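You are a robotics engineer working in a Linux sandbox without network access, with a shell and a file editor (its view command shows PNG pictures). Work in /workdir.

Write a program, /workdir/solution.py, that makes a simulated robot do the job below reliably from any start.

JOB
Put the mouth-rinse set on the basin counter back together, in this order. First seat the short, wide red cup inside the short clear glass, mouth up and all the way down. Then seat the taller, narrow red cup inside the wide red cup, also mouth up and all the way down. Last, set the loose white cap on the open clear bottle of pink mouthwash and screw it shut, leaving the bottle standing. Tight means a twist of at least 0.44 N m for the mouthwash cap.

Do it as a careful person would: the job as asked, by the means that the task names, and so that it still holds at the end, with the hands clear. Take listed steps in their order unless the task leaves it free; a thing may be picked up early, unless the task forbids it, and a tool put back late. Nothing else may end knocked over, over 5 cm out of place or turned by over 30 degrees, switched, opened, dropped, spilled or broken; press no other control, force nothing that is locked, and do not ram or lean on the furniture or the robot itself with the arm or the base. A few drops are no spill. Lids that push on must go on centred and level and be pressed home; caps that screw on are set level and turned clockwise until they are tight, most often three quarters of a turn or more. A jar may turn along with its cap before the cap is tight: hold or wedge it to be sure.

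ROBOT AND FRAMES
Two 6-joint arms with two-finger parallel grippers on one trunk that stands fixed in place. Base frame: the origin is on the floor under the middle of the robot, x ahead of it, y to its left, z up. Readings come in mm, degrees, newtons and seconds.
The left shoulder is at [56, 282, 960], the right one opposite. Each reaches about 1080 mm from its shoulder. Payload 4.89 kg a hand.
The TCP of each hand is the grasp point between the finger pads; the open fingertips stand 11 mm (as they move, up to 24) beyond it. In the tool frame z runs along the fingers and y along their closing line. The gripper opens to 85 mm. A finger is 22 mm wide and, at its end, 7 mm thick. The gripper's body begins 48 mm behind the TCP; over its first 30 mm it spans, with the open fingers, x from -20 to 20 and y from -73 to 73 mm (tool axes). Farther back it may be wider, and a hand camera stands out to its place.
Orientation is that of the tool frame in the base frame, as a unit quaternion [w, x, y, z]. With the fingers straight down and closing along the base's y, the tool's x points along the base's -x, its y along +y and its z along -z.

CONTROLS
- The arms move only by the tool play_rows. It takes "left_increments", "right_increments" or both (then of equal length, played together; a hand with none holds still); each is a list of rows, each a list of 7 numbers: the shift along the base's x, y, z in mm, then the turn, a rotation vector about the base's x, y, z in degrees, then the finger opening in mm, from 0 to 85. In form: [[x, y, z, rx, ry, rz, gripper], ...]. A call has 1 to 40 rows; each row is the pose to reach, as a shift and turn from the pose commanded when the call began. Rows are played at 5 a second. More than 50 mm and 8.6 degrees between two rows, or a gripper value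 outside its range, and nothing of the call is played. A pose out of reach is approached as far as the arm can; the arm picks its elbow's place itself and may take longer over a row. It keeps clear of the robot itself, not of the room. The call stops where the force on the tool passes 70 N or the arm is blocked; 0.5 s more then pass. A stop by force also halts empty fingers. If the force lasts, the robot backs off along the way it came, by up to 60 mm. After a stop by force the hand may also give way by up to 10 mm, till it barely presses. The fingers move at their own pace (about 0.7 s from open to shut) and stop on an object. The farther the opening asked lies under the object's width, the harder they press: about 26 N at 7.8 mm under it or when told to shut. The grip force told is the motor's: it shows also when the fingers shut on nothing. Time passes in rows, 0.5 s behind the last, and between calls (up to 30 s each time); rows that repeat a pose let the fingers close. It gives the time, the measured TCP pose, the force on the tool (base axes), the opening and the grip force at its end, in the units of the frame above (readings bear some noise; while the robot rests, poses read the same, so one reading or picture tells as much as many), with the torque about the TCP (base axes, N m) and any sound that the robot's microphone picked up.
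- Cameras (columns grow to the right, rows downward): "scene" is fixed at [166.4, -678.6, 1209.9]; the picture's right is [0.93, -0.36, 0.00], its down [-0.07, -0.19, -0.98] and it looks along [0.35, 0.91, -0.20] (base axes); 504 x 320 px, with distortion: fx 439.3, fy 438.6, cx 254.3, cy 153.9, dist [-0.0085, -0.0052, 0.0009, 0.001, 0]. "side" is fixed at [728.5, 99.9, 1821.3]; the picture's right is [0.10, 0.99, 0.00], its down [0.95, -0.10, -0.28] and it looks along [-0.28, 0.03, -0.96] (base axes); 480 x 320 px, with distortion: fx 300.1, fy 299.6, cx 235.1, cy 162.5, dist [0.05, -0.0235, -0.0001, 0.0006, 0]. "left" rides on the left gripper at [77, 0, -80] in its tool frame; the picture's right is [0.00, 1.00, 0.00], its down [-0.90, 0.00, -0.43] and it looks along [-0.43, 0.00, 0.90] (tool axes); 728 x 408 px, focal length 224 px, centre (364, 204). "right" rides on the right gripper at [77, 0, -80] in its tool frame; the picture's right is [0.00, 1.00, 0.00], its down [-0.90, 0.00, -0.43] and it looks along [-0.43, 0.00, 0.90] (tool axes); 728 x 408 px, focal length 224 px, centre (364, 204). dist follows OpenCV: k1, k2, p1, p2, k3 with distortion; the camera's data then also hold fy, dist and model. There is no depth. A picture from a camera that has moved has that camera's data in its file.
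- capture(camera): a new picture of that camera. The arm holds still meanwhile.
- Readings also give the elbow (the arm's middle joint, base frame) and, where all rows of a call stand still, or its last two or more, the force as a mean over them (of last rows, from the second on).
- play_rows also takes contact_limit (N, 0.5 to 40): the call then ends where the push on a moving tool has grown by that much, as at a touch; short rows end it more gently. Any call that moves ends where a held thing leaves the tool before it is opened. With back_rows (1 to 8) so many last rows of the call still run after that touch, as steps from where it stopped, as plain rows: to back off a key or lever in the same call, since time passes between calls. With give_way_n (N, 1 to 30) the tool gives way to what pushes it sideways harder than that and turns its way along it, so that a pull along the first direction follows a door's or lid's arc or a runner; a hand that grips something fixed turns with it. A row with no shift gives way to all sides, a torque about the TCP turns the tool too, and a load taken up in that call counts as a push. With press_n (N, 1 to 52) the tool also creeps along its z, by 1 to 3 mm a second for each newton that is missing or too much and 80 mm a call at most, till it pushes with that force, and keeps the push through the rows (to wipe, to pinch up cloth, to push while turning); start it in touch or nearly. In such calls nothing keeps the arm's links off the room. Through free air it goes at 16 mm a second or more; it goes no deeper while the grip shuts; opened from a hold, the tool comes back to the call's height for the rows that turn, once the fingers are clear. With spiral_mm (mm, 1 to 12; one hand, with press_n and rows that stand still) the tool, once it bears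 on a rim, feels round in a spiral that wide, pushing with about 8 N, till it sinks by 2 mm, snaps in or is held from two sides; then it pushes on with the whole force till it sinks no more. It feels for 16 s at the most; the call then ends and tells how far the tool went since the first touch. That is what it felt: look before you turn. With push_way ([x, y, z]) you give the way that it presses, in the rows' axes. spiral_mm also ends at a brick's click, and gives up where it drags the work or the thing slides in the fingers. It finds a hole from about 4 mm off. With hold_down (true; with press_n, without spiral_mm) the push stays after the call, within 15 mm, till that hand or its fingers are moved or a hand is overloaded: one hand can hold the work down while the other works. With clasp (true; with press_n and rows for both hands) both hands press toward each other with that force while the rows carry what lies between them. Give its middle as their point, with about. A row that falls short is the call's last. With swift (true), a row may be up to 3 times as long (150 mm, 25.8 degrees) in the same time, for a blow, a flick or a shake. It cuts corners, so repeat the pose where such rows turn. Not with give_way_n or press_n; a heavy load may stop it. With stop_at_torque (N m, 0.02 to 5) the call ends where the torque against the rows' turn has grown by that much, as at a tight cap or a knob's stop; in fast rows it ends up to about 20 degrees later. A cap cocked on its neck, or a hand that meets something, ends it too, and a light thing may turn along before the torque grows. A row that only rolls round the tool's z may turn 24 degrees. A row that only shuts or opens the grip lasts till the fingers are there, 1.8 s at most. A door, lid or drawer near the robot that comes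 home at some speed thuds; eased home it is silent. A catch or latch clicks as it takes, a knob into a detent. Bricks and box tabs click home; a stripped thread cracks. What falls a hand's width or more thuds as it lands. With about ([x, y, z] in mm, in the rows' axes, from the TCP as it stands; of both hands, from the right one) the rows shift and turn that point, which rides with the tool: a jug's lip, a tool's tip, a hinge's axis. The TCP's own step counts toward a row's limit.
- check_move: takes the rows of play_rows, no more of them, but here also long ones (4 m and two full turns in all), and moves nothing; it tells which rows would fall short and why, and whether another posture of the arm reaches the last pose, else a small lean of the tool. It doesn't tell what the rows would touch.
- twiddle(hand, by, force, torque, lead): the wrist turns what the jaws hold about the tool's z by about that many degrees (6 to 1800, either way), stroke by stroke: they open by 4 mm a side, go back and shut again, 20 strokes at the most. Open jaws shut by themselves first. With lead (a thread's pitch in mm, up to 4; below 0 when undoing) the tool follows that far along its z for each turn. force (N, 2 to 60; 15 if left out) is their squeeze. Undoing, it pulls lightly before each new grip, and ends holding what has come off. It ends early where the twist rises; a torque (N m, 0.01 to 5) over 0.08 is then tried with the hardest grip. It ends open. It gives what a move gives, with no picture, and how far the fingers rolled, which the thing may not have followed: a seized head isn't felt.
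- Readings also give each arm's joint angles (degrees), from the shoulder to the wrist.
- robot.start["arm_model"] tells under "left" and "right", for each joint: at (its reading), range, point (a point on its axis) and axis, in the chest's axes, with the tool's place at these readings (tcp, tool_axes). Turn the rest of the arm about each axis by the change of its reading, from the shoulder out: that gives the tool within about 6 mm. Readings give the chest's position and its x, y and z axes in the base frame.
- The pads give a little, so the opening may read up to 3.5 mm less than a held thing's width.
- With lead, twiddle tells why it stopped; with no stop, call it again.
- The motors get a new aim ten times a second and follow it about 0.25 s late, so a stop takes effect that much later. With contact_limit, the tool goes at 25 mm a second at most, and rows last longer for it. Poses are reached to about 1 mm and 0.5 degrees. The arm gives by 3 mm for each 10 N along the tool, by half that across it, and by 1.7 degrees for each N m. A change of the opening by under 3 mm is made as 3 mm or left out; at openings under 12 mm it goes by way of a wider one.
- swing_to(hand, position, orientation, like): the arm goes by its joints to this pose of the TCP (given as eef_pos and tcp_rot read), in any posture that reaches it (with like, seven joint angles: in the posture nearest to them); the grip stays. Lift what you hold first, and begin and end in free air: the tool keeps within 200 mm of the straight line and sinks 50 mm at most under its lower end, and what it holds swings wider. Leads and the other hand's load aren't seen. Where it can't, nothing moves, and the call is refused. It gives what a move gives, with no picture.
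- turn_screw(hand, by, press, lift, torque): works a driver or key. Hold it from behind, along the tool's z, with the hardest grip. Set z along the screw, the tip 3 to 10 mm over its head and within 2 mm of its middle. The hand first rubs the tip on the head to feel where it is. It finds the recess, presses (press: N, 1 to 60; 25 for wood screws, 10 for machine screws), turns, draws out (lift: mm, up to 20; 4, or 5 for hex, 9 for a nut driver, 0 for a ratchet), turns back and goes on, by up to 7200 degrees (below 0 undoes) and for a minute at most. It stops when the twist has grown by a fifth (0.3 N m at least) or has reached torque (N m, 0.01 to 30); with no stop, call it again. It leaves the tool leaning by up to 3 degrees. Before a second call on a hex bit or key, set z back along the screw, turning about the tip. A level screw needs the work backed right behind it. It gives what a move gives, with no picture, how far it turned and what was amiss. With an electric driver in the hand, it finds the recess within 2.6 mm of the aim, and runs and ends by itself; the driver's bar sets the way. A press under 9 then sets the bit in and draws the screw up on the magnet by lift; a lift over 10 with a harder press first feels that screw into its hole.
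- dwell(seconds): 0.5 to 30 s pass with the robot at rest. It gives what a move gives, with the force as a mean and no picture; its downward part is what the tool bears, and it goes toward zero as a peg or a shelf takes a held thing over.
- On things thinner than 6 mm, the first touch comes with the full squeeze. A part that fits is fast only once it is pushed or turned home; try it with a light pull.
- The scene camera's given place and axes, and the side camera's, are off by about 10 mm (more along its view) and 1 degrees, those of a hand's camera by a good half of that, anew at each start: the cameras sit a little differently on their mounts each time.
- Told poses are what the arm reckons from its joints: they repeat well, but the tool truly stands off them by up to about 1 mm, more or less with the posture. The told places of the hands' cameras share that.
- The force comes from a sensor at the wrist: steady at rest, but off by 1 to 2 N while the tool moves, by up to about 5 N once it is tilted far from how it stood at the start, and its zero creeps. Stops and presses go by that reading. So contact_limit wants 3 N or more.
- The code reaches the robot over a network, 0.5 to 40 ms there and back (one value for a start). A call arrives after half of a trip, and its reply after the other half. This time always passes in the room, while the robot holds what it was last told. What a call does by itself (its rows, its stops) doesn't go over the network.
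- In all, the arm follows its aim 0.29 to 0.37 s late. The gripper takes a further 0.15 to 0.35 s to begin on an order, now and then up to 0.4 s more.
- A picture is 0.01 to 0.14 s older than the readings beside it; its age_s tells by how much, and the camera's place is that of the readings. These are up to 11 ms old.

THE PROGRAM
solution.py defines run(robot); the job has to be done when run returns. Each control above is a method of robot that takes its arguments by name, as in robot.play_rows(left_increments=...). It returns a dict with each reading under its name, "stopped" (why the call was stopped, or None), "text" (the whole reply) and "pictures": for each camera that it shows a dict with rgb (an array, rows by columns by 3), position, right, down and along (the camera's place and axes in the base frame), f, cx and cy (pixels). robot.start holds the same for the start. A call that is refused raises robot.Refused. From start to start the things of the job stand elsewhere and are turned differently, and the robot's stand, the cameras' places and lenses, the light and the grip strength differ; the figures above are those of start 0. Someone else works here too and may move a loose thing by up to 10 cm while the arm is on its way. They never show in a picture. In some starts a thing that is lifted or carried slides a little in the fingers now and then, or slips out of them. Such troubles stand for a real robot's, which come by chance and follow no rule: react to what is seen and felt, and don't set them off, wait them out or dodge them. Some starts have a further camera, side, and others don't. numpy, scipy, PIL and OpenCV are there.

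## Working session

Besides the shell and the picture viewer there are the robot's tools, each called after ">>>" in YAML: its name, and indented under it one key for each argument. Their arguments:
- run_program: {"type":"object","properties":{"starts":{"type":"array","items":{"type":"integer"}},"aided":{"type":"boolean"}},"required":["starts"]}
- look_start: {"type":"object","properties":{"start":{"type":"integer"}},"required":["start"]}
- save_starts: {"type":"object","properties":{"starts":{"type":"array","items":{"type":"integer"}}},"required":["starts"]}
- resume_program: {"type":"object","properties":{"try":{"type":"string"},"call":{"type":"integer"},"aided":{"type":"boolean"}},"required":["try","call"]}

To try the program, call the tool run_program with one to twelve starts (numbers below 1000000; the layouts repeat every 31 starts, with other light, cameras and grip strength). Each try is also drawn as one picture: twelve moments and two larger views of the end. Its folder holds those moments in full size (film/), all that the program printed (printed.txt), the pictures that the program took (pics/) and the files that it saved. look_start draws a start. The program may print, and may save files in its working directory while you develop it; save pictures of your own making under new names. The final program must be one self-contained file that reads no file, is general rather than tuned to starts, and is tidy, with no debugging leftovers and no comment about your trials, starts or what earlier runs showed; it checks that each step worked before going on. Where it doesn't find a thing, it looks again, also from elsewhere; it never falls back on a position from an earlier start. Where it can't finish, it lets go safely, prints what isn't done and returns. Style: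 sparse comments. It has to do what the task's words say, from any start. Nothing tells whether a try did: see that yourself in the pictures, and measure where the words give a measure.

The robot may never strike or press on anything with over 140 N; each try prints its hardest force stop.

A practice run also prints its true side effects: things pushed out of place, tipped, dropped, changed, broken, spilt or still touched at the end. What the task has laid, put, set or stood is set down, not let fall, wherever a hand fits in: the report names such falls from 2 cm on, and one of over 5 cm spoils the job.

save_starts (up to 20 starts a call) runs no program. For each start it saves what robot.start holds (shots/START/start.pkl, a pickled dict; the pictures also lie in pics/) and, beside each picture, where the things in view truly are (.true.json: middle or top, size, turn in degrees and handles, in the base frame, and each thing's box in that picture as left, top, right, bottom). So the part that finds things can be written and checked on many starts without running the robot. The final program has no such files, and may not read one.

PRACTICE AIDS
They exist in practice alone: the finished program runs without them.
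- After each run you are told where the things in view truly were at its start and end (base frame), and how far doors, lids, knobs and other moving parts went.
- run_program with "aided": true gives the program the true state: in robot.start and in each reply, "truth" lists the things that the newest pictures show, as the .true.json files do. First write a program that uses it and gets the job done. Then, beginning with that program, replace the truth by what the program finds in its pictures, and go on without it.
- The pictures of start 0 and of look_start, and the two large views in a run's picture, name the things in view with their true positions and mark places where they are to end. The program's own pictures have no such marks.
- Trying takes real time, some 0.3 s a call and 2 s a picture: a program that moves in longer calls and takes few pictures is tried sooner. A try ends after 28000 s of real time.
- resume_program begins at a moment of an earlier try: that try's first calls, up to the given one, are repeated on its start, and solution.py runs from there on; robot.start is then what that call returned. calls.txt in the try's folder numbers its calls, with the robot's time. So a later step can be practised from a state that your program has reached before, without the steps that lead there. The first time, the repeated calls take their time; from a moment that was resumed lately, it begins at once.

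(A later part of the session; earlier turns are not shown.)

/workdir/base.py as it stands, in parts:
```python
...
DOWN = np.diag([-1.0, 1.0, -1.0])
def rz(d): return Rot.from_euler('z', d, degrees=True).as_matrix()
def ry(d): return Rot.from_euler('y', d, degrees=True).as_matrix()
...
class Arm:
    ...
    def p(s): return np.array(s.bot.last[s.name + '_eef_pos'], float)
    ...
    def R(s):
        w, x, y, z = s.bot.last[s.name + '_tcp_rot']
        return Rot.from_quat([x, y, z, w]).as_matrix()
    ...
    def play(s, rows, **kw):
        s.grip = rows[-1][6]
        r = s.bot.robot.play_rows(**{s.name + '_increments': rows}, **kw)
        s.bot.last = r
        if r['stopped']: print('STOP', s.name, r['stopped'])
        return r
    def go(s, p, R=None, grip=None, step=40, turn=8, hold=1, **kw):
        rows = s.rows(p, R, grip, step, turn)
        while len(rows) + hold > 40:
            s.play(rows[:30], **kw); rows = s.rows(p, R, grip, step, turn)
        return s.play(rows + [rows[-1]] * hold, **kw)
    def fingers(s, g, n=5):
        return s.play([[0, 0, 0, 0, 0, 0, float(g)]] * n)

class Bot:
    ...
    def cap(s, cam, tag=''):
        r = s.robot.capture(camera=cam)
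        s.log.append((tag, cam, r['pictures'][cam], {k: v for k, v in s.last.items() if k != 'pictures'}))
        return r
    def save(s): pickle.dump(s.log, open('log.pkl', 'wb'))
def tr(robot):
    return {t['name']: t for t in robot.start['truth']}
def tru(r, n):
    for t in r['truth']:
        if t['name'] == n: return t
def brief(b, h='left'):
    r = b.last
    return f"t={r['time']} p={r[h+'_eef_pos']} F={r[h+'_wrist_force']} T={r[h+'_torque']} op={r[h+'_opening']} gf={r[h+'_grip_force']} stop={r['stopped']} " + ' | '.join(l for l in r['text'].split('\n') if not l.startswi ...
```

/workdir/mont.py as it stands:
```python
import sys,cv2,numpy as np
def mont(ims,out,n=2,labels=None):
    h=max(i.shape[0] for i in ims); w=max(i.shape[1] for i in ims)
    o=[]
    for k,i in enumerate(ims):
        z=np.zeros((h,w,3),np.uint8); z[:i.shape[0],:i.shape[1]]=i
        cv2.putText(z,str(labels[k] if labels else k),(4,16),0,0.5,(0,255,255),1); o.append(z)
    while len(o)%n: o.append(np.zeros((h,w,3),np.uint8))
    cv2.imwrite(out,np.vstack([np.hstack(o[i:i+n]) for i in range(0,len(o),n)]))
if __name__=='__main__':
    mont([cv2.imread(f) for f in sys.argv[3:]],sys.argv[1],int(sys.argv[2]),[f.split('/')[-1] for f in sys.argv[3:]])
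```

View /workdir/v/a.png

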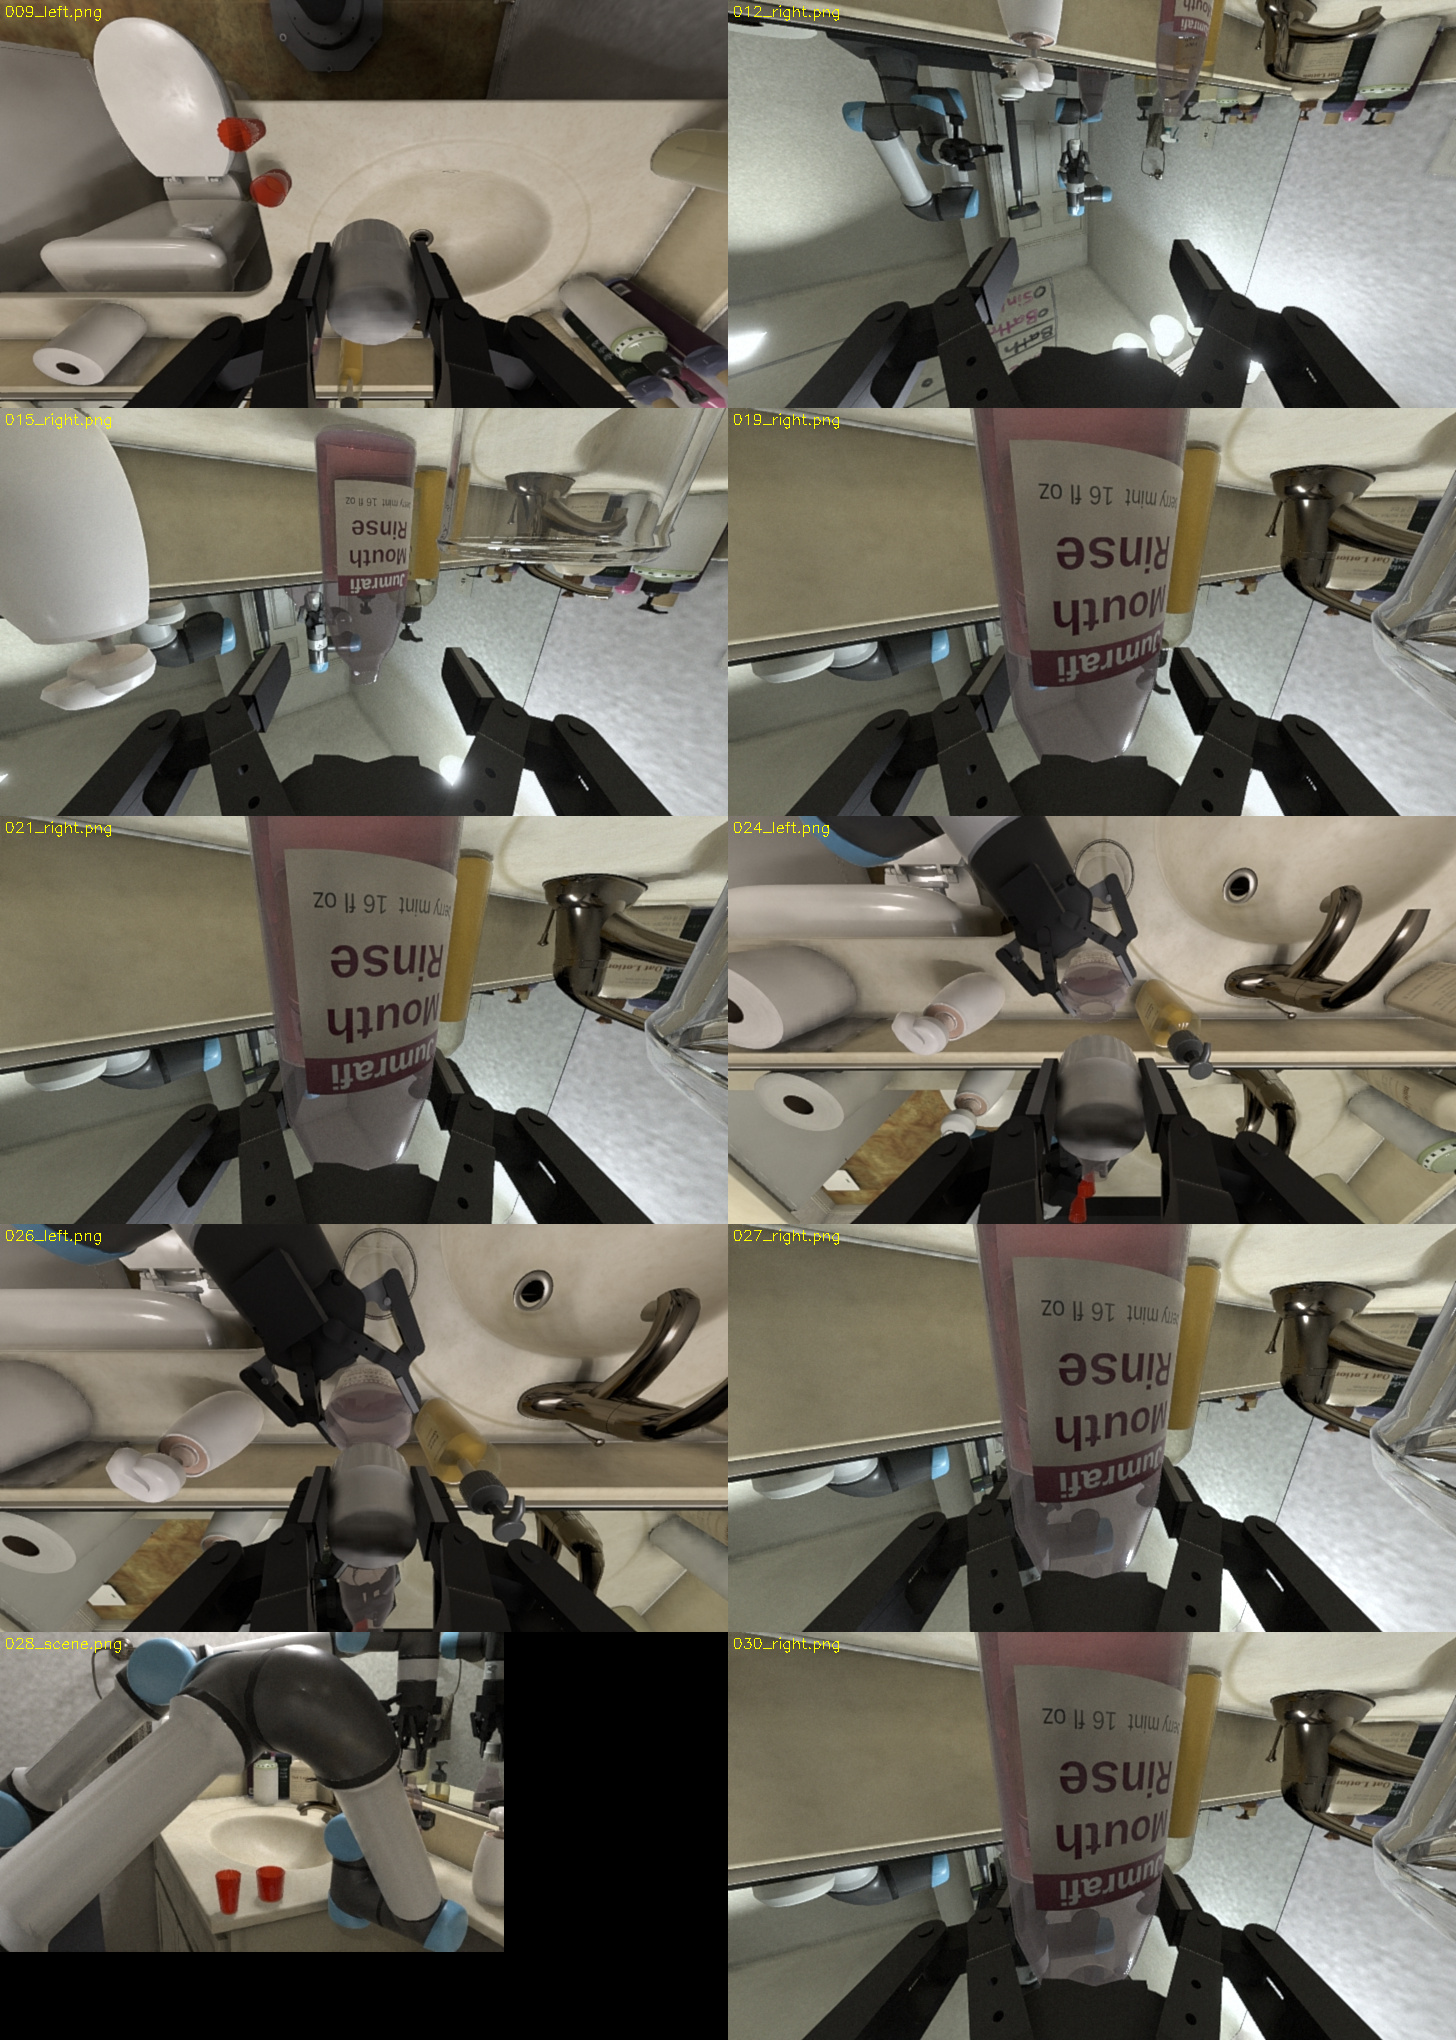

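View /workdir/runs/004_start0/film.png

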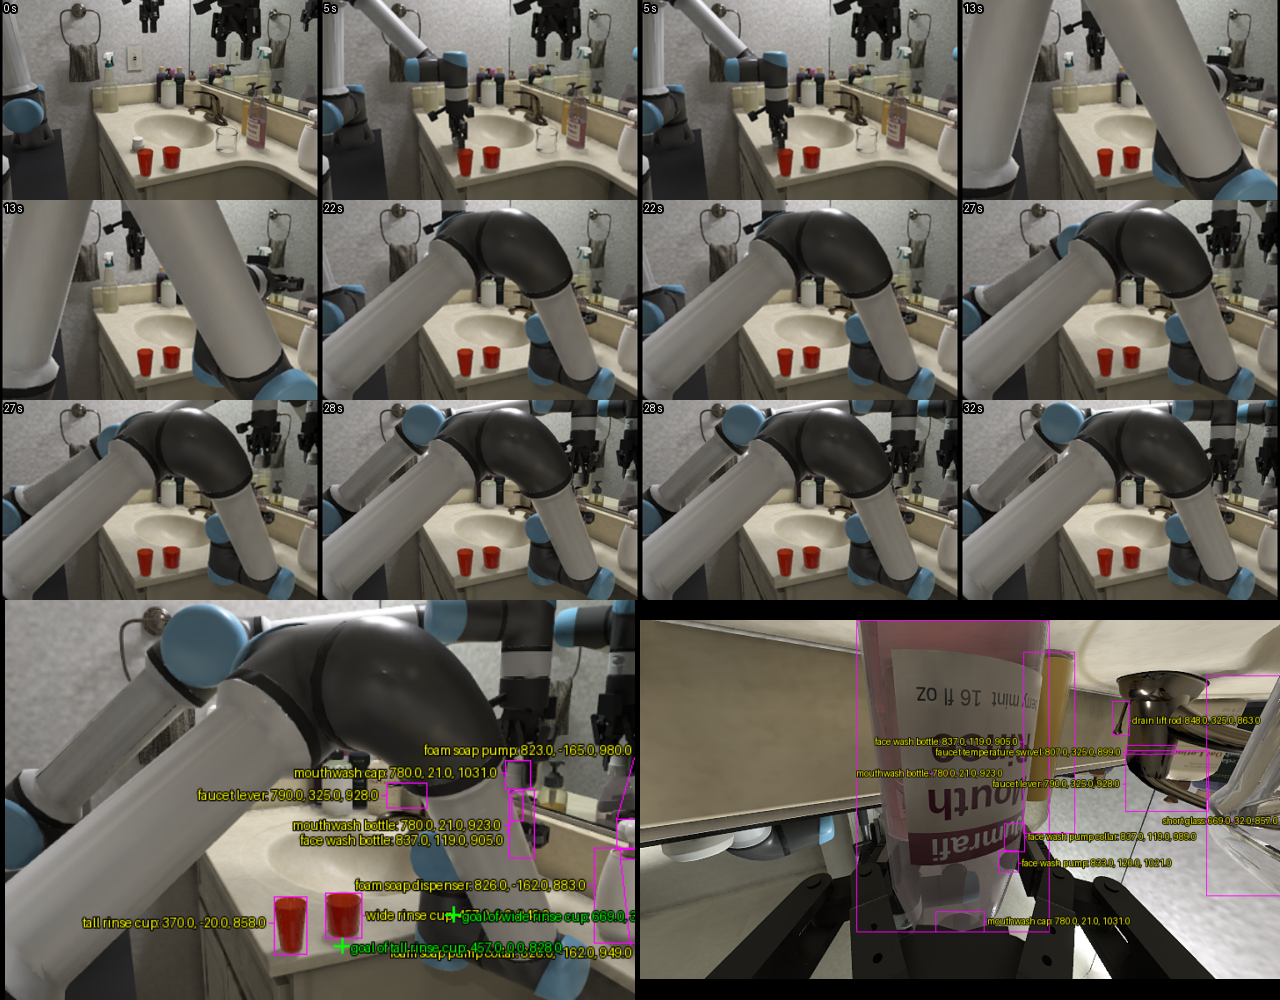

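```bash
cd /workdir; cat > e4.py <<'E'
def run(robot):
    s = robot.dwell(seconds=0.5)
    robot.start = s
    b = Bot(robot); L = b.left; R = b.right
    L.grip = 0; R.grip = 0
    n = 'mouthwash cap'; m = 'mouthwash bottle'
    def st():
        r = b.cap('left'); c = tru(r, n); t = tru(r, m)
        print('   ', c and (c['centre'], c['yaw'], c['tilt']), t and (t['centre'], t['yaw'], t['tilt']), 'R', b.last['right_torque'], b.last['right_wrist_force'], b.last['right_opening'], b.last["left_joint angles"][6])
    L.play([[0, 0, 0, 0, 0, 0, 0]] * 5, press_n=8); print(brief(b)); st()
    for k in range(4):
        L.play([[0, 0, 0, 0, 0, -8 * (i + 1), 0] for i in range(5)], press_n=6, stop_at_torque=0.6); print(brief(b)); st()
    for k in range(2):
        b.last = robot.twiddle(hand='left', by=360, force=25, torque=0.6, lead=3); print(brief(b)); st()
E
cat base.py e4.py > solution.py
```

```text
(no output)
```

>>> resume_program:
  try: "runs/004_start0"
  call: 26
  aided: true

```text
start 0: the program ran to its end; ended at 83 s after 15 calls; force stops 0; side effects: mouthwash is still touched; picture: runs/005_start0/film.png
truly, at the start (base frame, mm): wide rinse cup middle [457.0, 0.0, 849.0], turned -113.0 degrees; cup glass top [669.0, 32.0, 829.0], turned -151.0 degrees; tall rinse cup middle [370.0, -20.0, 858.0], turned 135.0 degrees; rinse cup top [457.0, 0.0, 828.0], turned -113.0 degrees; mouthwash bottle middle [780.0, 21.0, 922.0], turned -90.0 degrees; foam soap pump middle [823.0, -165.0, 980.0], slid to -0.0 (shut 0.0, open 7.0); foam soap pump collar middle [826.0, -162.0, 949.0], turned -90.0 degrees; short glass middle [669.0, 32.0, 857.0], turned -151.0 degrees; mouthwash cap middle [400.0, 150.0, 844.0], turned -90.0 degrees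; foam soap dispenser middle [826.0, -162.0, 883.0], turned -90.0 degrees; sprayer head middle [417.0, 671.0, 1083.0], turned -128.0 degrees; faucet lever middle [790.0, 325.0, 928.0], turned to -0.0 degrees (shut 0.0, open 28.0); face wash pump middle [833.0, 120.0, 1021.0], slid to -0.0 (shut 0.0, open 8.0); face wash pump collar middle [837.0, 119.0, 989.0], turned -18.0 degrees; bathroom cleaner trigger middle [434.0, 691.0, 1075.0], turned to -0.0 degrees (shut 0.0, open 20.0)
truly, at the end (base frame, mm): wide rinse cup middle [457.0, 0.0, 849.0], turned -113.0 degrees; cup glass top [669.0, 32.0, 829.0], turned -151.0 degrees; tall rinse cup middle [370.0, -20.0, 858.0], turned 135.0 degrees; rinse cup top [457.0, 0.0, 828.0], turned -113.0 degrees; mouthwash bottle middle [778.0, 20.0, 922.0], turned -150.0 degrees; mouthwash cap middle [778.0, 20.0, 1028.0], turned -69.0 degrees; face wash pump middle [833.0, 120.0, 1021.0], slid to -0.0 (shut 0.0, open 8.0); face wash pump collar middle [837.0, 119.0, 989.0], turned -18.0 degrees; face wash bottle middle [837.0, 119.0, 905.0], turned -18.0 degrees; short glass middle [669.0, 32.0, 857.0], turned -151.0 degrees; foam soap pump collar middle [826.0, -162.0, 949.0], turned -90.0 degrees; foam soap pump middle [823.0, -165.0, 980.0], slid to -0.0 (shut 0.0, open 7.0); foam soap dispenser middle [826.0, -162.0, 883.0], turned -90.0 degrees; faucet lever middle [790.0, 325.0, 928.0], turned to -0.0 degrees (shut 0.0, open 28.0); faucet temperature swivel middle [807.0, 325.0, 899.0], turned to -0.0 degrees (shut -45.0, open 45.0); drain lift rod middle [848.0, 325.0, 863.0], slid to -0.0 (shut 0.0, open 22.0)
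truly, parts that move: foam soap pump slides from 0 (shut) to 7 (open) mm: -0 at the start, -0 to -0 on the way, -0 at the end; faucet lever turns from 0 (shut) to 28 (open) degrees: -0 at the start, -0 to -0 on the way, -0 at the end; face wash pump slides from 0 (shut) to 8 (open) mm: -0 at the start, -0 to -0 on the way, -0 at the end; bathroom cleaner trigger turns from 0 (shut) to 20 (open) degrees: -0 at the start, -0 to -0 on the way, -0 at the end; faucet temperature swivel turns from -45 (shut) to 45 (open) degrees: -0 at the start, -0 to -0 on the way, -0 at the end; drain lift rod slides from 0 (shut) to 22 (open) mm: -0 at the start, -0 to -0 on the way, -0 at the end
t=34.6 p=[779.4, 20.9, 1035.6] F=[0.6, 1.8, 8.1] T=[-0.06, 0.02, 0.03] op=41.3 gf=24.4 stop=None 
    ([779.0, 21.0, 1031.0], -100.0, 0) ([780.0, 21.0, 923.0], -90.0, 0) R [-0.11, -0.01, -0.49] [-2.5, 2.6, 0.2] 67.2 19.6
t=36.2 p=[779.5, 20.9, 1035.2] F=[-0.3, 1.6, 5.6] T=[-0.19, 0.15, 0.05] op=41.3 gf=24.7 stop=None 
    ([780.0, 21.0, 1030.0], -140.0, 0) ([780.0, 21.0, 923.0], -90.0, 0) R [-0.13, 0.01, -0.62] [-2.5, 3.4, 0.0] 67.2 -20.2
t=37.9 p=[779.3, 21.3, 1035.0] F=[0.6, 0.7, 5.5] T=[0.01, 0.22, 0.05] op=41.3 gf=24.7 stop=None 
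    ([779.0, 21.0, 1030.0], -180.0, 0) ([780.0, 22.0, 923.0], -90.0, 0) R [-0.13, -0.16, -0.58] [-3.6, 3.7, -0.1] 67.2 -60.3
t=39.6 p=[779.8, 21.0, 1034.5] F=[-0.7, 1.1, 5.3] T=[-0.06, 0.16, 0.05] op=41.3 gf=24.4 stop=None 
    ([780.0, 21.0, 1029.0], 140.0, 0) ([780.0, 22.0, 923.0], -90.0, 0) R [-0.22, 0.09, -0.54] [-1.9, 3.8, 0.4] 67.2 -100.2
t=41.3 p=[779.7, 21.1, 1034.1] F=[-1.0, 1.7, 4.9] T=[0.13, 0.06, 0.06] op=41.3 gf=24.3 stop=None 
    ([780.0, 22.0, 1029.0], 101.0, 0) ([780.0, 22.0, 922.0], -90.0, 0) R [-0.21, 0.13, -0.57] [-1.3, 3.6, 0.6] 67.2 -139.9
t=69.6 p=[778.4, 20.2, 1032.6] F=[-0.5, 0.5, 0.1] T=[-0.06, -0.06, 0.01] op=61.1 gf=0.0 stop=the twist at the wrist rose to the torque asked for fingers rolled: 107.0 | strokes: 3 | stopped: the twist at the wrist rose to the torque asked for
    ([778.0, 20.0, 1028.0], -62.0, 0) ([778.0, 20.0, 923.0], -149.0, 0) R [-0.12, 0.0, -0.49] [-2.4, 2.6, 0.3] 42.4 -68.0
t=83.2 p=[777.9, 20.2, 1033.0] F=[-0.8, 0.8, -0.4] T=[-0.12, -0.12, 0.02] op=61.1 gf=0.0 stop=the twist at the wrist rose to the torque asked for fingers rolled: 1.0 | strokes: 2 | stopped: the twist at the wrist rose to the torque asked for
    ([778.0, 20.0, 1028.0], -69.0, 0) ([778.0, 20.0, 922.0], -150.0, 0) R [-0.19, 0.06, -0.52] [-2.4, 2.5, 0.4] 42.4 -73.6
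```

```bash
cd /workdir; cat > e5.py <<'E'
def quat(R):
    x, y, z, w = Rot.from_matrix(R).as_quat(); return [float(w), float(x), float(y), float(z)]
def run(robot):
    b = Bot(robot); L = b.left; R = b.right
    n = 'mouthwash cap'; m = 'mouthwash bottle'
    def st():
        r = b.cap('right'); c = tru(r, n); t = tru(r, m)
        print('   ', c and (c['centre'], c['yaw'], c['tilt']), t and (t['centre'], t['yaw'], t['tilt']), 'R', b.last['right_torque'], b.last['right_wrist_force'], b.last['right_opening'], b.last["left_joint angles"][6])
    c = tr(robot)[n]['centre']
    L.go([c[0], c[1], 930], DOWN, grip=70)
    c = tru(b.cap('left', n), n)['centre']
    L.go([c[0], c[1], 930], DOWN)
    c = tru(b.cap('left', n), n)['centre']
    L.go([c[0], c[1], 851], DOWN, step=20)
    L.fingers(0); print(brief(b))
    L.go([c[0], c[1], 1120], DOWN); print(brief(b))
    L.go([500, 300, 1120], DOWN); print(brief(b))
    H = rz(-8) @ ry(-90) @ rz(180) @ DOWN
    b.last = robot.swing_to(hand='right', position=[600, -250, 1120], orientation=quat(H), like=[12, 5, 0, 115, 30, -102, 0])
    print(brief(b, 'right'), b.last['right_joint angles']); b.cap('scene')
    t = np.array(tru(b.cap('right', m), m)['centre']); t[2] = 950
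    R.go(t - 90 * H[:, 2] + [0, 0, 60], H); b.cap('right', m)
    R.go(t - 90 * H[:, 2], H); print(brief(b, 'right'), b.last['right_joint angles'])
    t = np.array(tru(b.cap('right', m), m)['centre']); t[2] = 950
    R.go(t - 90 * H[:, 2], H)
    R.go(t + 3 * H[:, 2], H, step=10, contact_limit=4); print(brief(b, 'right'), b.last['right_joint angles'])
    b.cap('right', m)
    R.fingers(0); print(brief(b, 'right'))
    st()
    L.go([t[0], t[1], 1110], DOWN); print(brief(b))
    b.cap('left', n)
    L.go([t[0], t[1], 1055], DOWN); print(brief(b))
    b.cap('left', n); b.cap('right', n); b.cap('scene')
    r = L.go([t[0], t[1], 1015], DOWN, step=2, contact_limit=4); print(brief(b))
    st()
    L.play([[0, 0, 0, 0, 0, 0, 0]] * 5, press_n=8); print(brief(b)); st()
    L.play([[0, 0, 0, 0, 0, -8 * (i + 1), 0] for i in range(20)], press_n=6, stop_at_torque=0.6); print(brief(b)); st()
    for k in range(1):
        b.last = robot.twiddle(hand='left', by=360, force=25, torque=0.6, lead=3); print(brief(b)); st()
    b.cap('left'); b.cap('side')
    b.save()
E
cat base.py e5.py > solution.py
```

```text
(no output)
```

>>> run_program:
  starts: [0]
  aided: true

```text
start 0: the program ran to its end; ended at 68 s after 36 calls; force stops 0; side effects: mouthwash is still touched; picture: runs/006_start0/film.png
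truly, at the start (base frame, mm): wide rinse cup middle [457.0, 0.0, 849.0], turned -113.0 degrees; cup glass top [669.0, 32.0, 829.0], turned -151.0 degrees; tall rinse cup middle [370.0, -20.0, 858.0], turned 135.0 degrees; rinse cup top [457.0, 0.0, 828.0], turned -113.0 degrees; mouthwash bottle middle [780.0, 21.0, 922.0], turned -90.0 degrees; foam soap pump middle [823.0, -165.0, 980.0], slid to -0.0 (shut 0.0, open 7.0); foam soap pump collar middle [826.0, -162.0, 949.0], turned -90.0 degrees; short glass middle [669.0, 32.0, 857.0], turned -151.0 degrees; mouthwash cap middle [400.0, 150.0, 844.0], turned -90.0 degrees; foam soap dispenser middle [826.0, -162.0, 883.0], turned -90.0 degrees; sprayer head middle [417.0, 671.0, 1083.0], turned -128.0 degrees; faucet lever middle [790.0, 325.0, 928.0], turned to -0.0 degrees (shut 0.0, open 28.0); face wash pump middle [833.0, 120.0, 1021.0], slid to -0.0 (shut 0.0, open 8.0); face wash pump collar middle [837.0, 119.0, 989.0], turned -18.0 degrees; bathroom cleaner trigger middle [434.0, 691.0, 1075.0], turned to -0.0 degrees (shut 0.0, open 20.0)
truly, at the end (base frame, mm): wide rinse cup middle [457.0, 0.0, 849.0], turned -113.0 degrees; cup glass top [669.0, 32.0, 829.0], turned -151.0 degrees; tall rinse cup middle [370.0, -20.0, 858.0], turned 135.0 degrees; rinse cup top [457.0, 0.0, 828.0], turned -113.0 degrees; mouthwash bottle middle [780.0, 22.0, 923.0], turned -90.0 degrees; mouthwash cap middle [780.0, 22.0, 1028.0], turned -1.0 degrees; face wash pump middle [833.0, 120.0, 1021.0], slid to -0.0 (shut 0.0, open 8.0); face wash pump collar middle [837.0, 119.0, 989.0], turned -18.0 degrees; face wash bottle middle [837.0, 119.0, 905.0], turned -18.0 degrees; short glass middle [669.0, 32.0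, 857.0], turned -151.0 degrees; foam soap pump collar middle [826.0, -162.0, 949.0], turned -90.0 degrees; foam soap pump middle [823.0, -165.0, 980.0], slid to -0.0 (shut 0.0, open 7.0); foam soap dispenser middle [826.0, -162.0, 883.0], turned -90.0 degrees; faucet lever middle [790.0, 325.0, 928.0], turned to -0.0 degrees (shut 0.0, open 28.0); drain lift rod middle [848.0, 325.0, 863.0], slid to -0.0 (shut 0.0, open 22.0)
truly, parts that move: foam soap pump slides from 0 (shut) to 7 (open) mm: -0 at the start, -0 to -0 on the way, -0 at the end; faucet lever turns from 0 (shut) to 28 (open) degrees: -0 at the start, -0 to -0 on the way, -0 at the end; face wash pump slides from 0 (shut) to 8 (open) mm: -0 at the start, -0 to -0 on the way, -0 at the end; bathroom cleaner trigger turns from 0 (shut) to 20 (open) degrees: -0 at the start, -0 to -0 on the way, -0 at the end; faucet temperature swivel turns from -45 (shut) to 45 (open) degrees: -0 at the start, -0 to -0 on the way, -0 at the end; hand soap pump slides from 0 (shut) to 14 (open) mm: -0 at the start, -0 to -0 on the way, -0 at the end; drain lift rod slides from 0 (shut) to 22 (open) mm: -0 at the start, -0 to -0 on the way, -0 at the end
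.03, 0.0] op=41.9 gf=25.9 stop=None 
t=11.7 p=[500.6, 300.7, 1120.0] F=[-0.4, 0.1, -0.3] T=[-0.03, -0.06, 0.01] op=41.9 gf=25.7 stop=None 
t=16.4 p=[599.9, -250.3, 1120.3] F=[-1.6, 2.6, -0.1] T=[-0.03, 0.05, -0.39] op=85.1 gf=0.0 stop=None  [12.3, -2.6, 0.0, 117.4, 24.7, -110.2, 0.2]
t=20.1 p=[691.2, 33.8, 949.7] F=[-1.9, 1.8, 0.3] T=[-0.03, 0.11, -0.27] op=85.1 gf=0.2 stop=None  [38.9, 42.7, 0.0, 81.8, 34.2, -137.0, 0.4]
t=25.7 p=[782.7, 20.6, 949.1] F=[-2.0, 1.6, -0.3] T=[-0.04, 0.0, -0.26] op=85.1 gf=0.0 stop=None  [33.1, 49.0, 0.0, 69.8, 28.6, -131.2, 0.4]
t=27.8 p=[782.9, 21.0, 949.1] F=[-2.2, 0.9, -0.4] T=[-0.04, 0.0, -0.24] op=76.5 gf=25.9 stop=None 
    ([500.0, 301.0, 1113.0], -90.0, 1) ([780.0, 22.0, 923.0], -90.0, 0) R [-0.04, 0.0, -0.24] [-2.2, 0.9, -0.4] 76.5 -2.0
t=30.7 p=[779.4, 20.9, 1109.8] F=[-0.3, 0.4, 0.0] T=[-0.06, -0.05, 0.01] op=41.9 gf=25.9 stop=None 
t=31.9 p=[780.2, 21.0, 1055.5] F=[0.4, 0.3, 0.1] T=[-0.05, 0.05, 0.01] op=41.9 gf=25.6 stop=None 
STOP left stopped in row 12 (left hand): the force on the tool changed by as much as was asked; the commanded pose now lies on the row's line, as far along as the tool got
t=35.0 p=[780.5, 21.6, 1037.2] F=[0.1, 0.7, 0.3] T=[-0.15, 0.01, 0.02] op=41.9 gf=25.7 stop=stopped in row 12 (left hand): the force on the tool changed by as much as was asked; the commanded pose now lies on the row's line, as far along as the tool got stopped in row 12 (left hand): the force on the tool changed by as much as was asked; the commanded pose now lies on the row's line, as far along as the tool got
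    ([780.0, 21.0, 1031.0], -90.0, 0) ([780.0, 22.0, 923.0], -89.0, 0) R [0.05, 0.07, -0.33] [-2.2, 1.7, 0.5] 76.5 19.5
t=36.6 p=[780.8, 21.4, 1037.2] F=[-0.2, 2.1, 7.2] T=[-0.45, 0.0, 0.02] op=41.9 gf=25.8 stop=None 
    ([780.0, 21.0, 1031.0], -90.0, 0) ([780.0, 22.0, 923.0], -89.0, 0) R [0.08, 0.06, -0.33] [-2.0, 1.9, -0.1] 76.5 19.5
t=41.3 p=[779.7, 21.9, 1035.4] F=[-1.1, 0.9, 4.0] T=[0.31, 0.15, 0.06] op=41.9 gf=25.9 stop=None 
    ([780.0, 22.0, 1029.0], 110.0, 0) ([781.0, 22.0, 923.0], -90.0, 0) R [-0.1, 0.08, -0.36] [-1.7, 3.8, 0.1] 76.5 -140.0
t=67.9 p=[780.3, 21.4, 1034.4] F=[-0.1, 0.6, -0.3] T=[-0.09, -0.02, 0.01] op=62.4 gf=0.1 stop=the twist at the wrist rose to the torque asked for fingers rolled: 112.0 | strokes: 3 | stopped: the twist at the wrist rose to the torque asked for
    ([780.0, 22.0, 1028.0], -1.0, 0) ([780.0, 22.0, 923.0], -90.0, 0) R [-0.03, -0.03, -0.24] [-2.2, 1.9, -0.4] 76.5 -35.0
```

```bash
cd /workdir; ls runs/006_start0/pics/*.png | wc -l; python3 mont.py v/a.png 3 $(ls runs/006_start0/pics/*.png | tail -n +7 | sed -n '1p;3p;4p;5p;7p;8p;9p;10p;11p;15p;16p;17p')
```

```text
22
```

View /workdir/v/a.png

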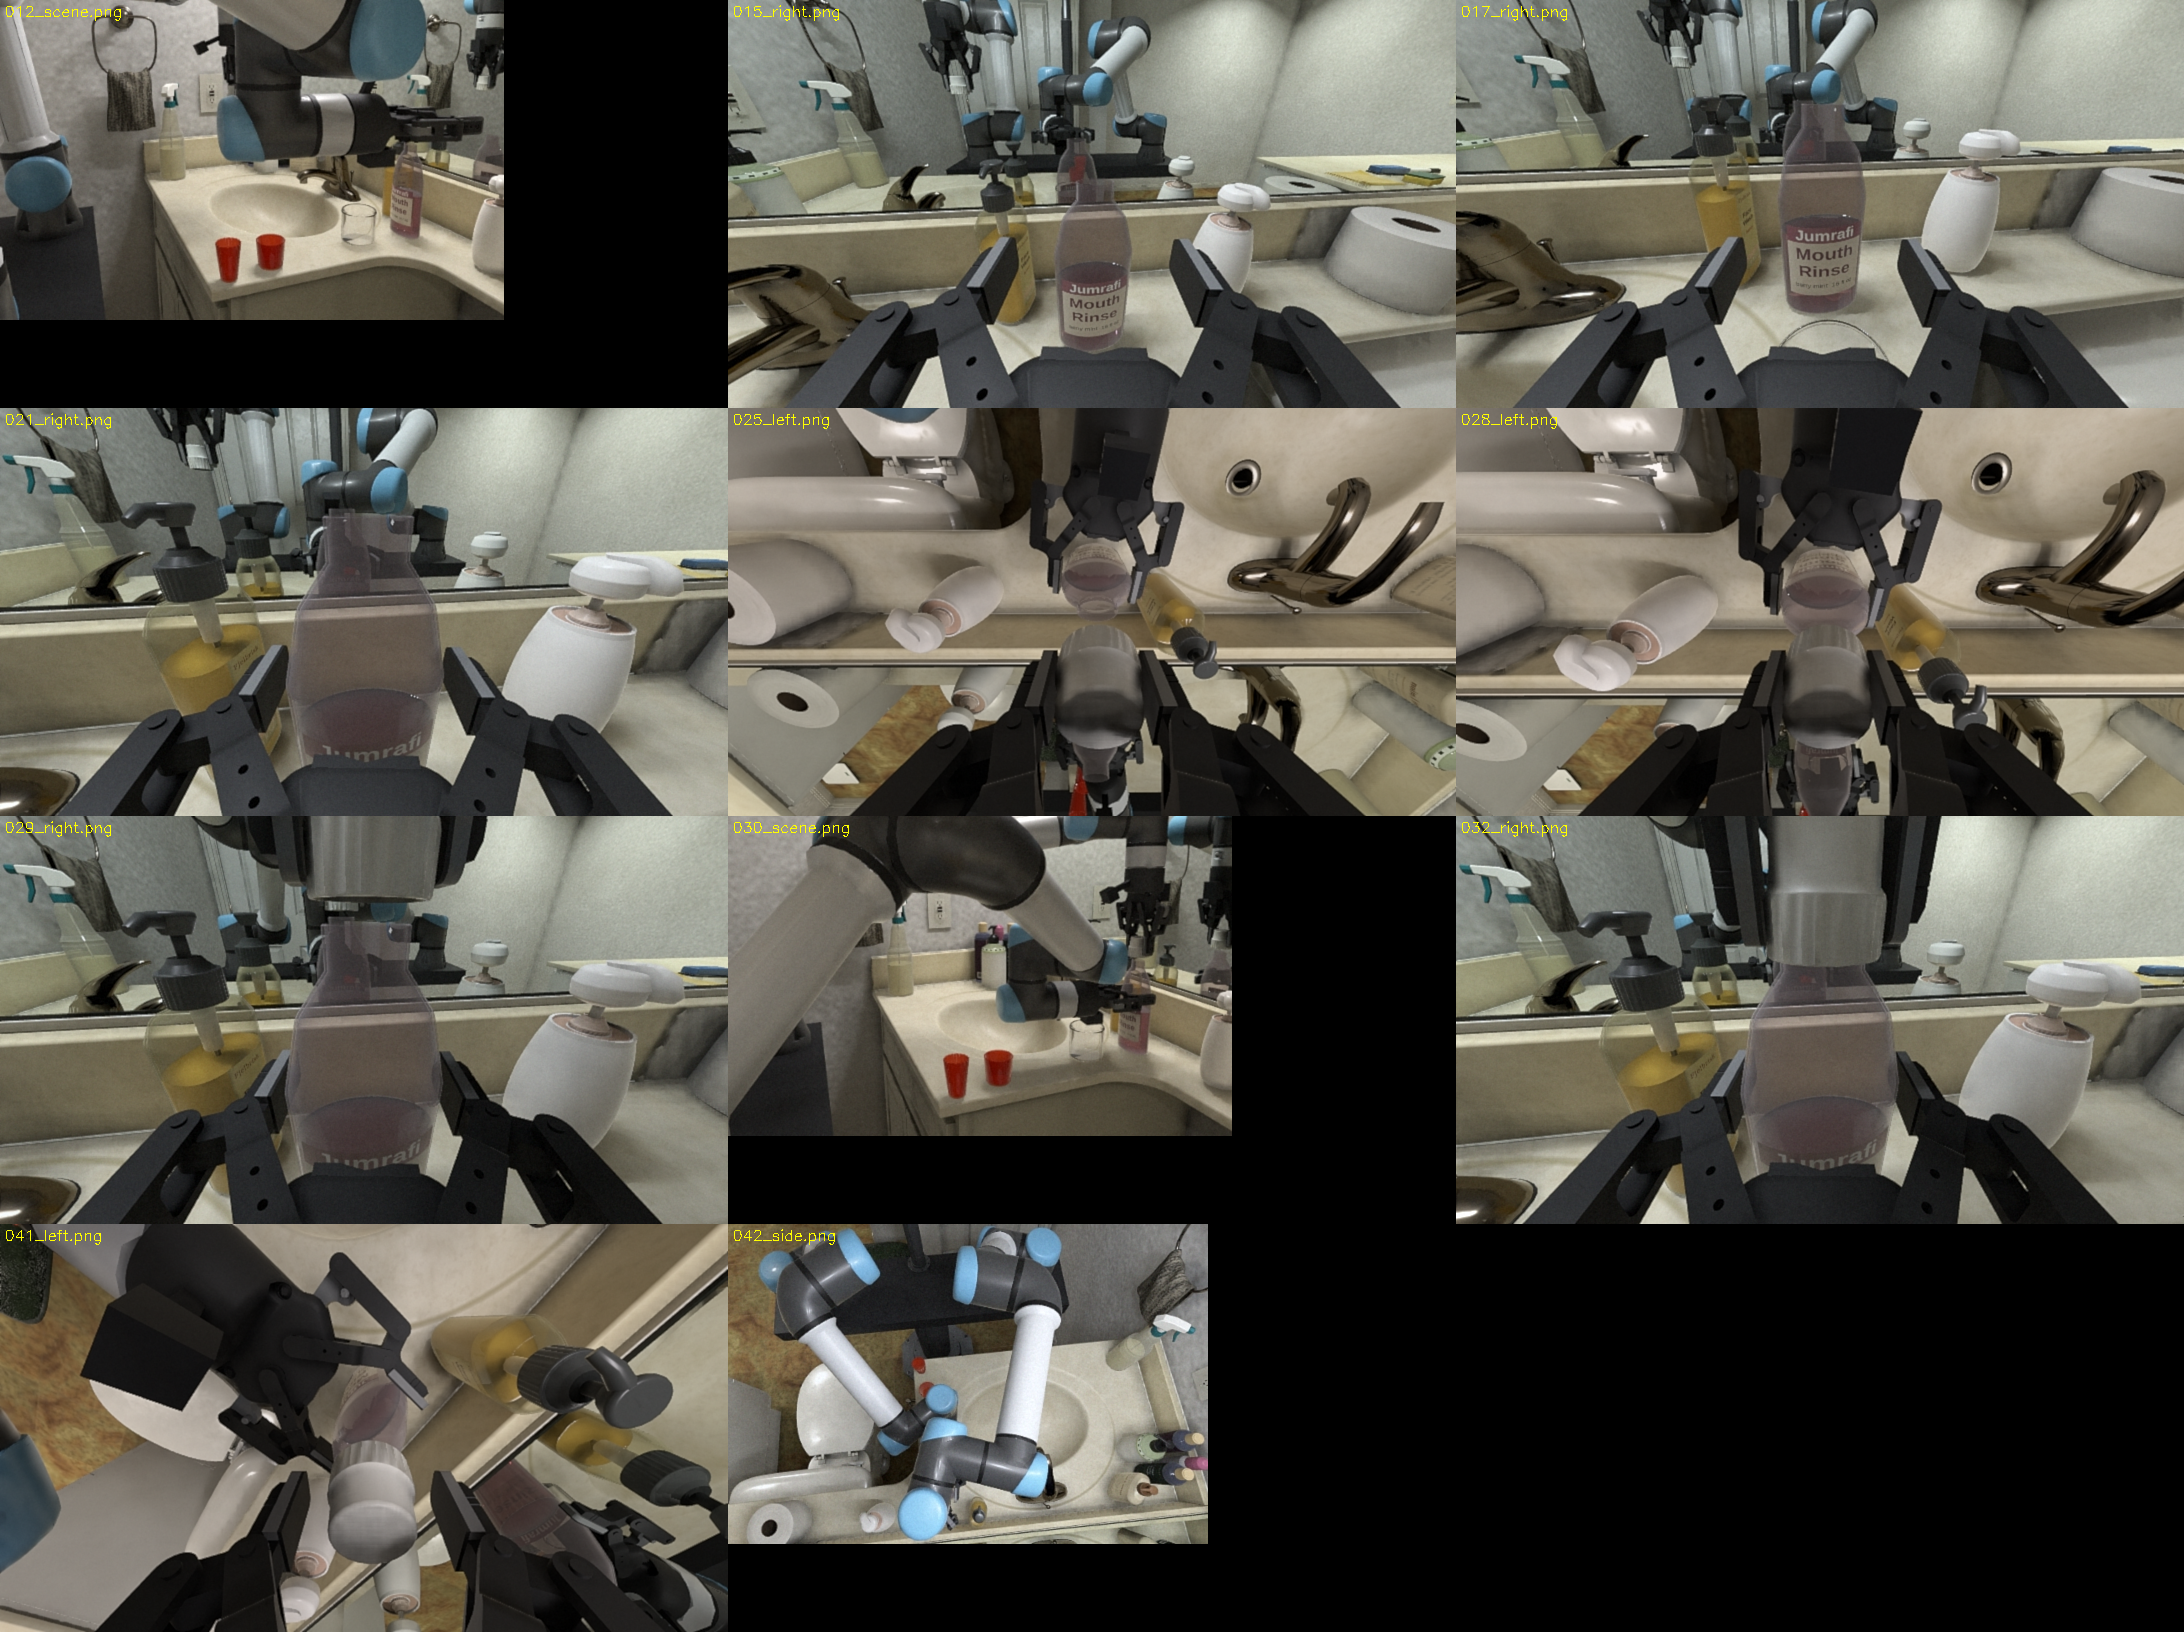

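```bash
cd /workdir; cat > e6.py <<'E'
def run(robot):
    b = Bot(robot); L = b.left; R = b.right
    def T(n):
        for cam in ('left', 'scene', 'side', 'right'):
            try: t = tru(b.cap(cam, n), n)
            except robot.Refused: continue
            if t: return t
    def show(tag, n):
        t = tru(b.last, n)
        print(tag, n[:4], t and (np.round(np.array(t['centre']) - L.p).tolist(), t['tilt']), 'op', b.last['left_opening'], b.last['stopped'] or '', *[l for l in b.last['text'].split('\n') if not l.startswith(('left', 'right', 'chest', 'time', 'stopped'))])
    L.go([520, 100, 1150], DOWN)
    R.go([450, -400, 1200], DOWN)
    g = T('short glass')['centre']
    for n, top in [('wide rinse cup', 874), ('tall rinse cup', 892)]:
        inside = n[0] == 'w'
        c = T(n)['centre']
        L.go([c[0], c[1], 1060], DOWN, grip=5 if inside else 62)
        for k in range(3):
            L.go([c[0], c[1], 940], DOWN)
            d = T(n)['centre']
            if np.hypot(d[0] - c[0], d[1] - c[1]) < 3: break
            print('moved', n, c, d); c = d
        if inside:
            L.go([c[0], c[1], top + 2], DOWN, step=15); show('down', n)
            L.fingers(31)
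        else:
            L.go([c[0], c[1], top + 12], DOWN, step=15); show('down', n)
            L.fingers(0)
        T(n); show('grip', n)
        L.go([c[0], c[1], 985], DOWN, step=20); show('lift', n)
        T(n); show('lift', n)
        d = T('short glass')['centre']
        if np.hypot(d[0] - g[0], d[1] - g[1]) > 3: print('moved glass', g, d)
        g = d
        L.go([g[0], g[1], 985], DOWN, step=20); show('carry', n)
        d = T('short glass')['centre']; show('carry', n)
        if np.hypot(d[0] - g[0], d[1] - g[1]) > 3:
            print('moved glass', g, d); g = d
            L.go([g[0], g[1], 985], DOWN, step=20)
        L.go([g[0], g[1], top + 35], DOWN, step=15); show('low', n)
        L.go([g[0], g[1], top], DOWN, step=2, contact_limit=4); b.last['stopped'] = None; T(n); show('seat %.1f' % L.p[2], n)
        L.fingers(2 if inside else 52)
        L.go([g[0], g[1], 985], DOWN, step=20)
        t = T(n); print('end', t['centre'], t['tilt'], g)
    n = 'mouthwash cap'
    L.go([520, 100, 1100], DOWN, grip=70)
    c = T(n)['centre']
    for k in range(3):
        L.go([c[0], c[1], 940], DOWN)
        d = T(n)['centre']
        if np.hypot(d[0] - c[0], d[1] - c[1]) < 3: break
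        print('moved', n, c, d); c = d
    L.go([c[0], c[1], 851], DOWN, step=20)
    L.fingers(0); T(n); show('grip', n)
    L.go([c[0], c[1], 1110], DOWN, step=20); T(n); show('lift', n)
    t = T('mouthwash bottle')['centre']
    L.go([t[0], t[1], 1110], DOWN, step=20); T(n); show('carry', n)
    print(t, T('mouthwash bottle')['centre'])
E
cat base.py e6.py > solution.py
```

```text
(no output)
```

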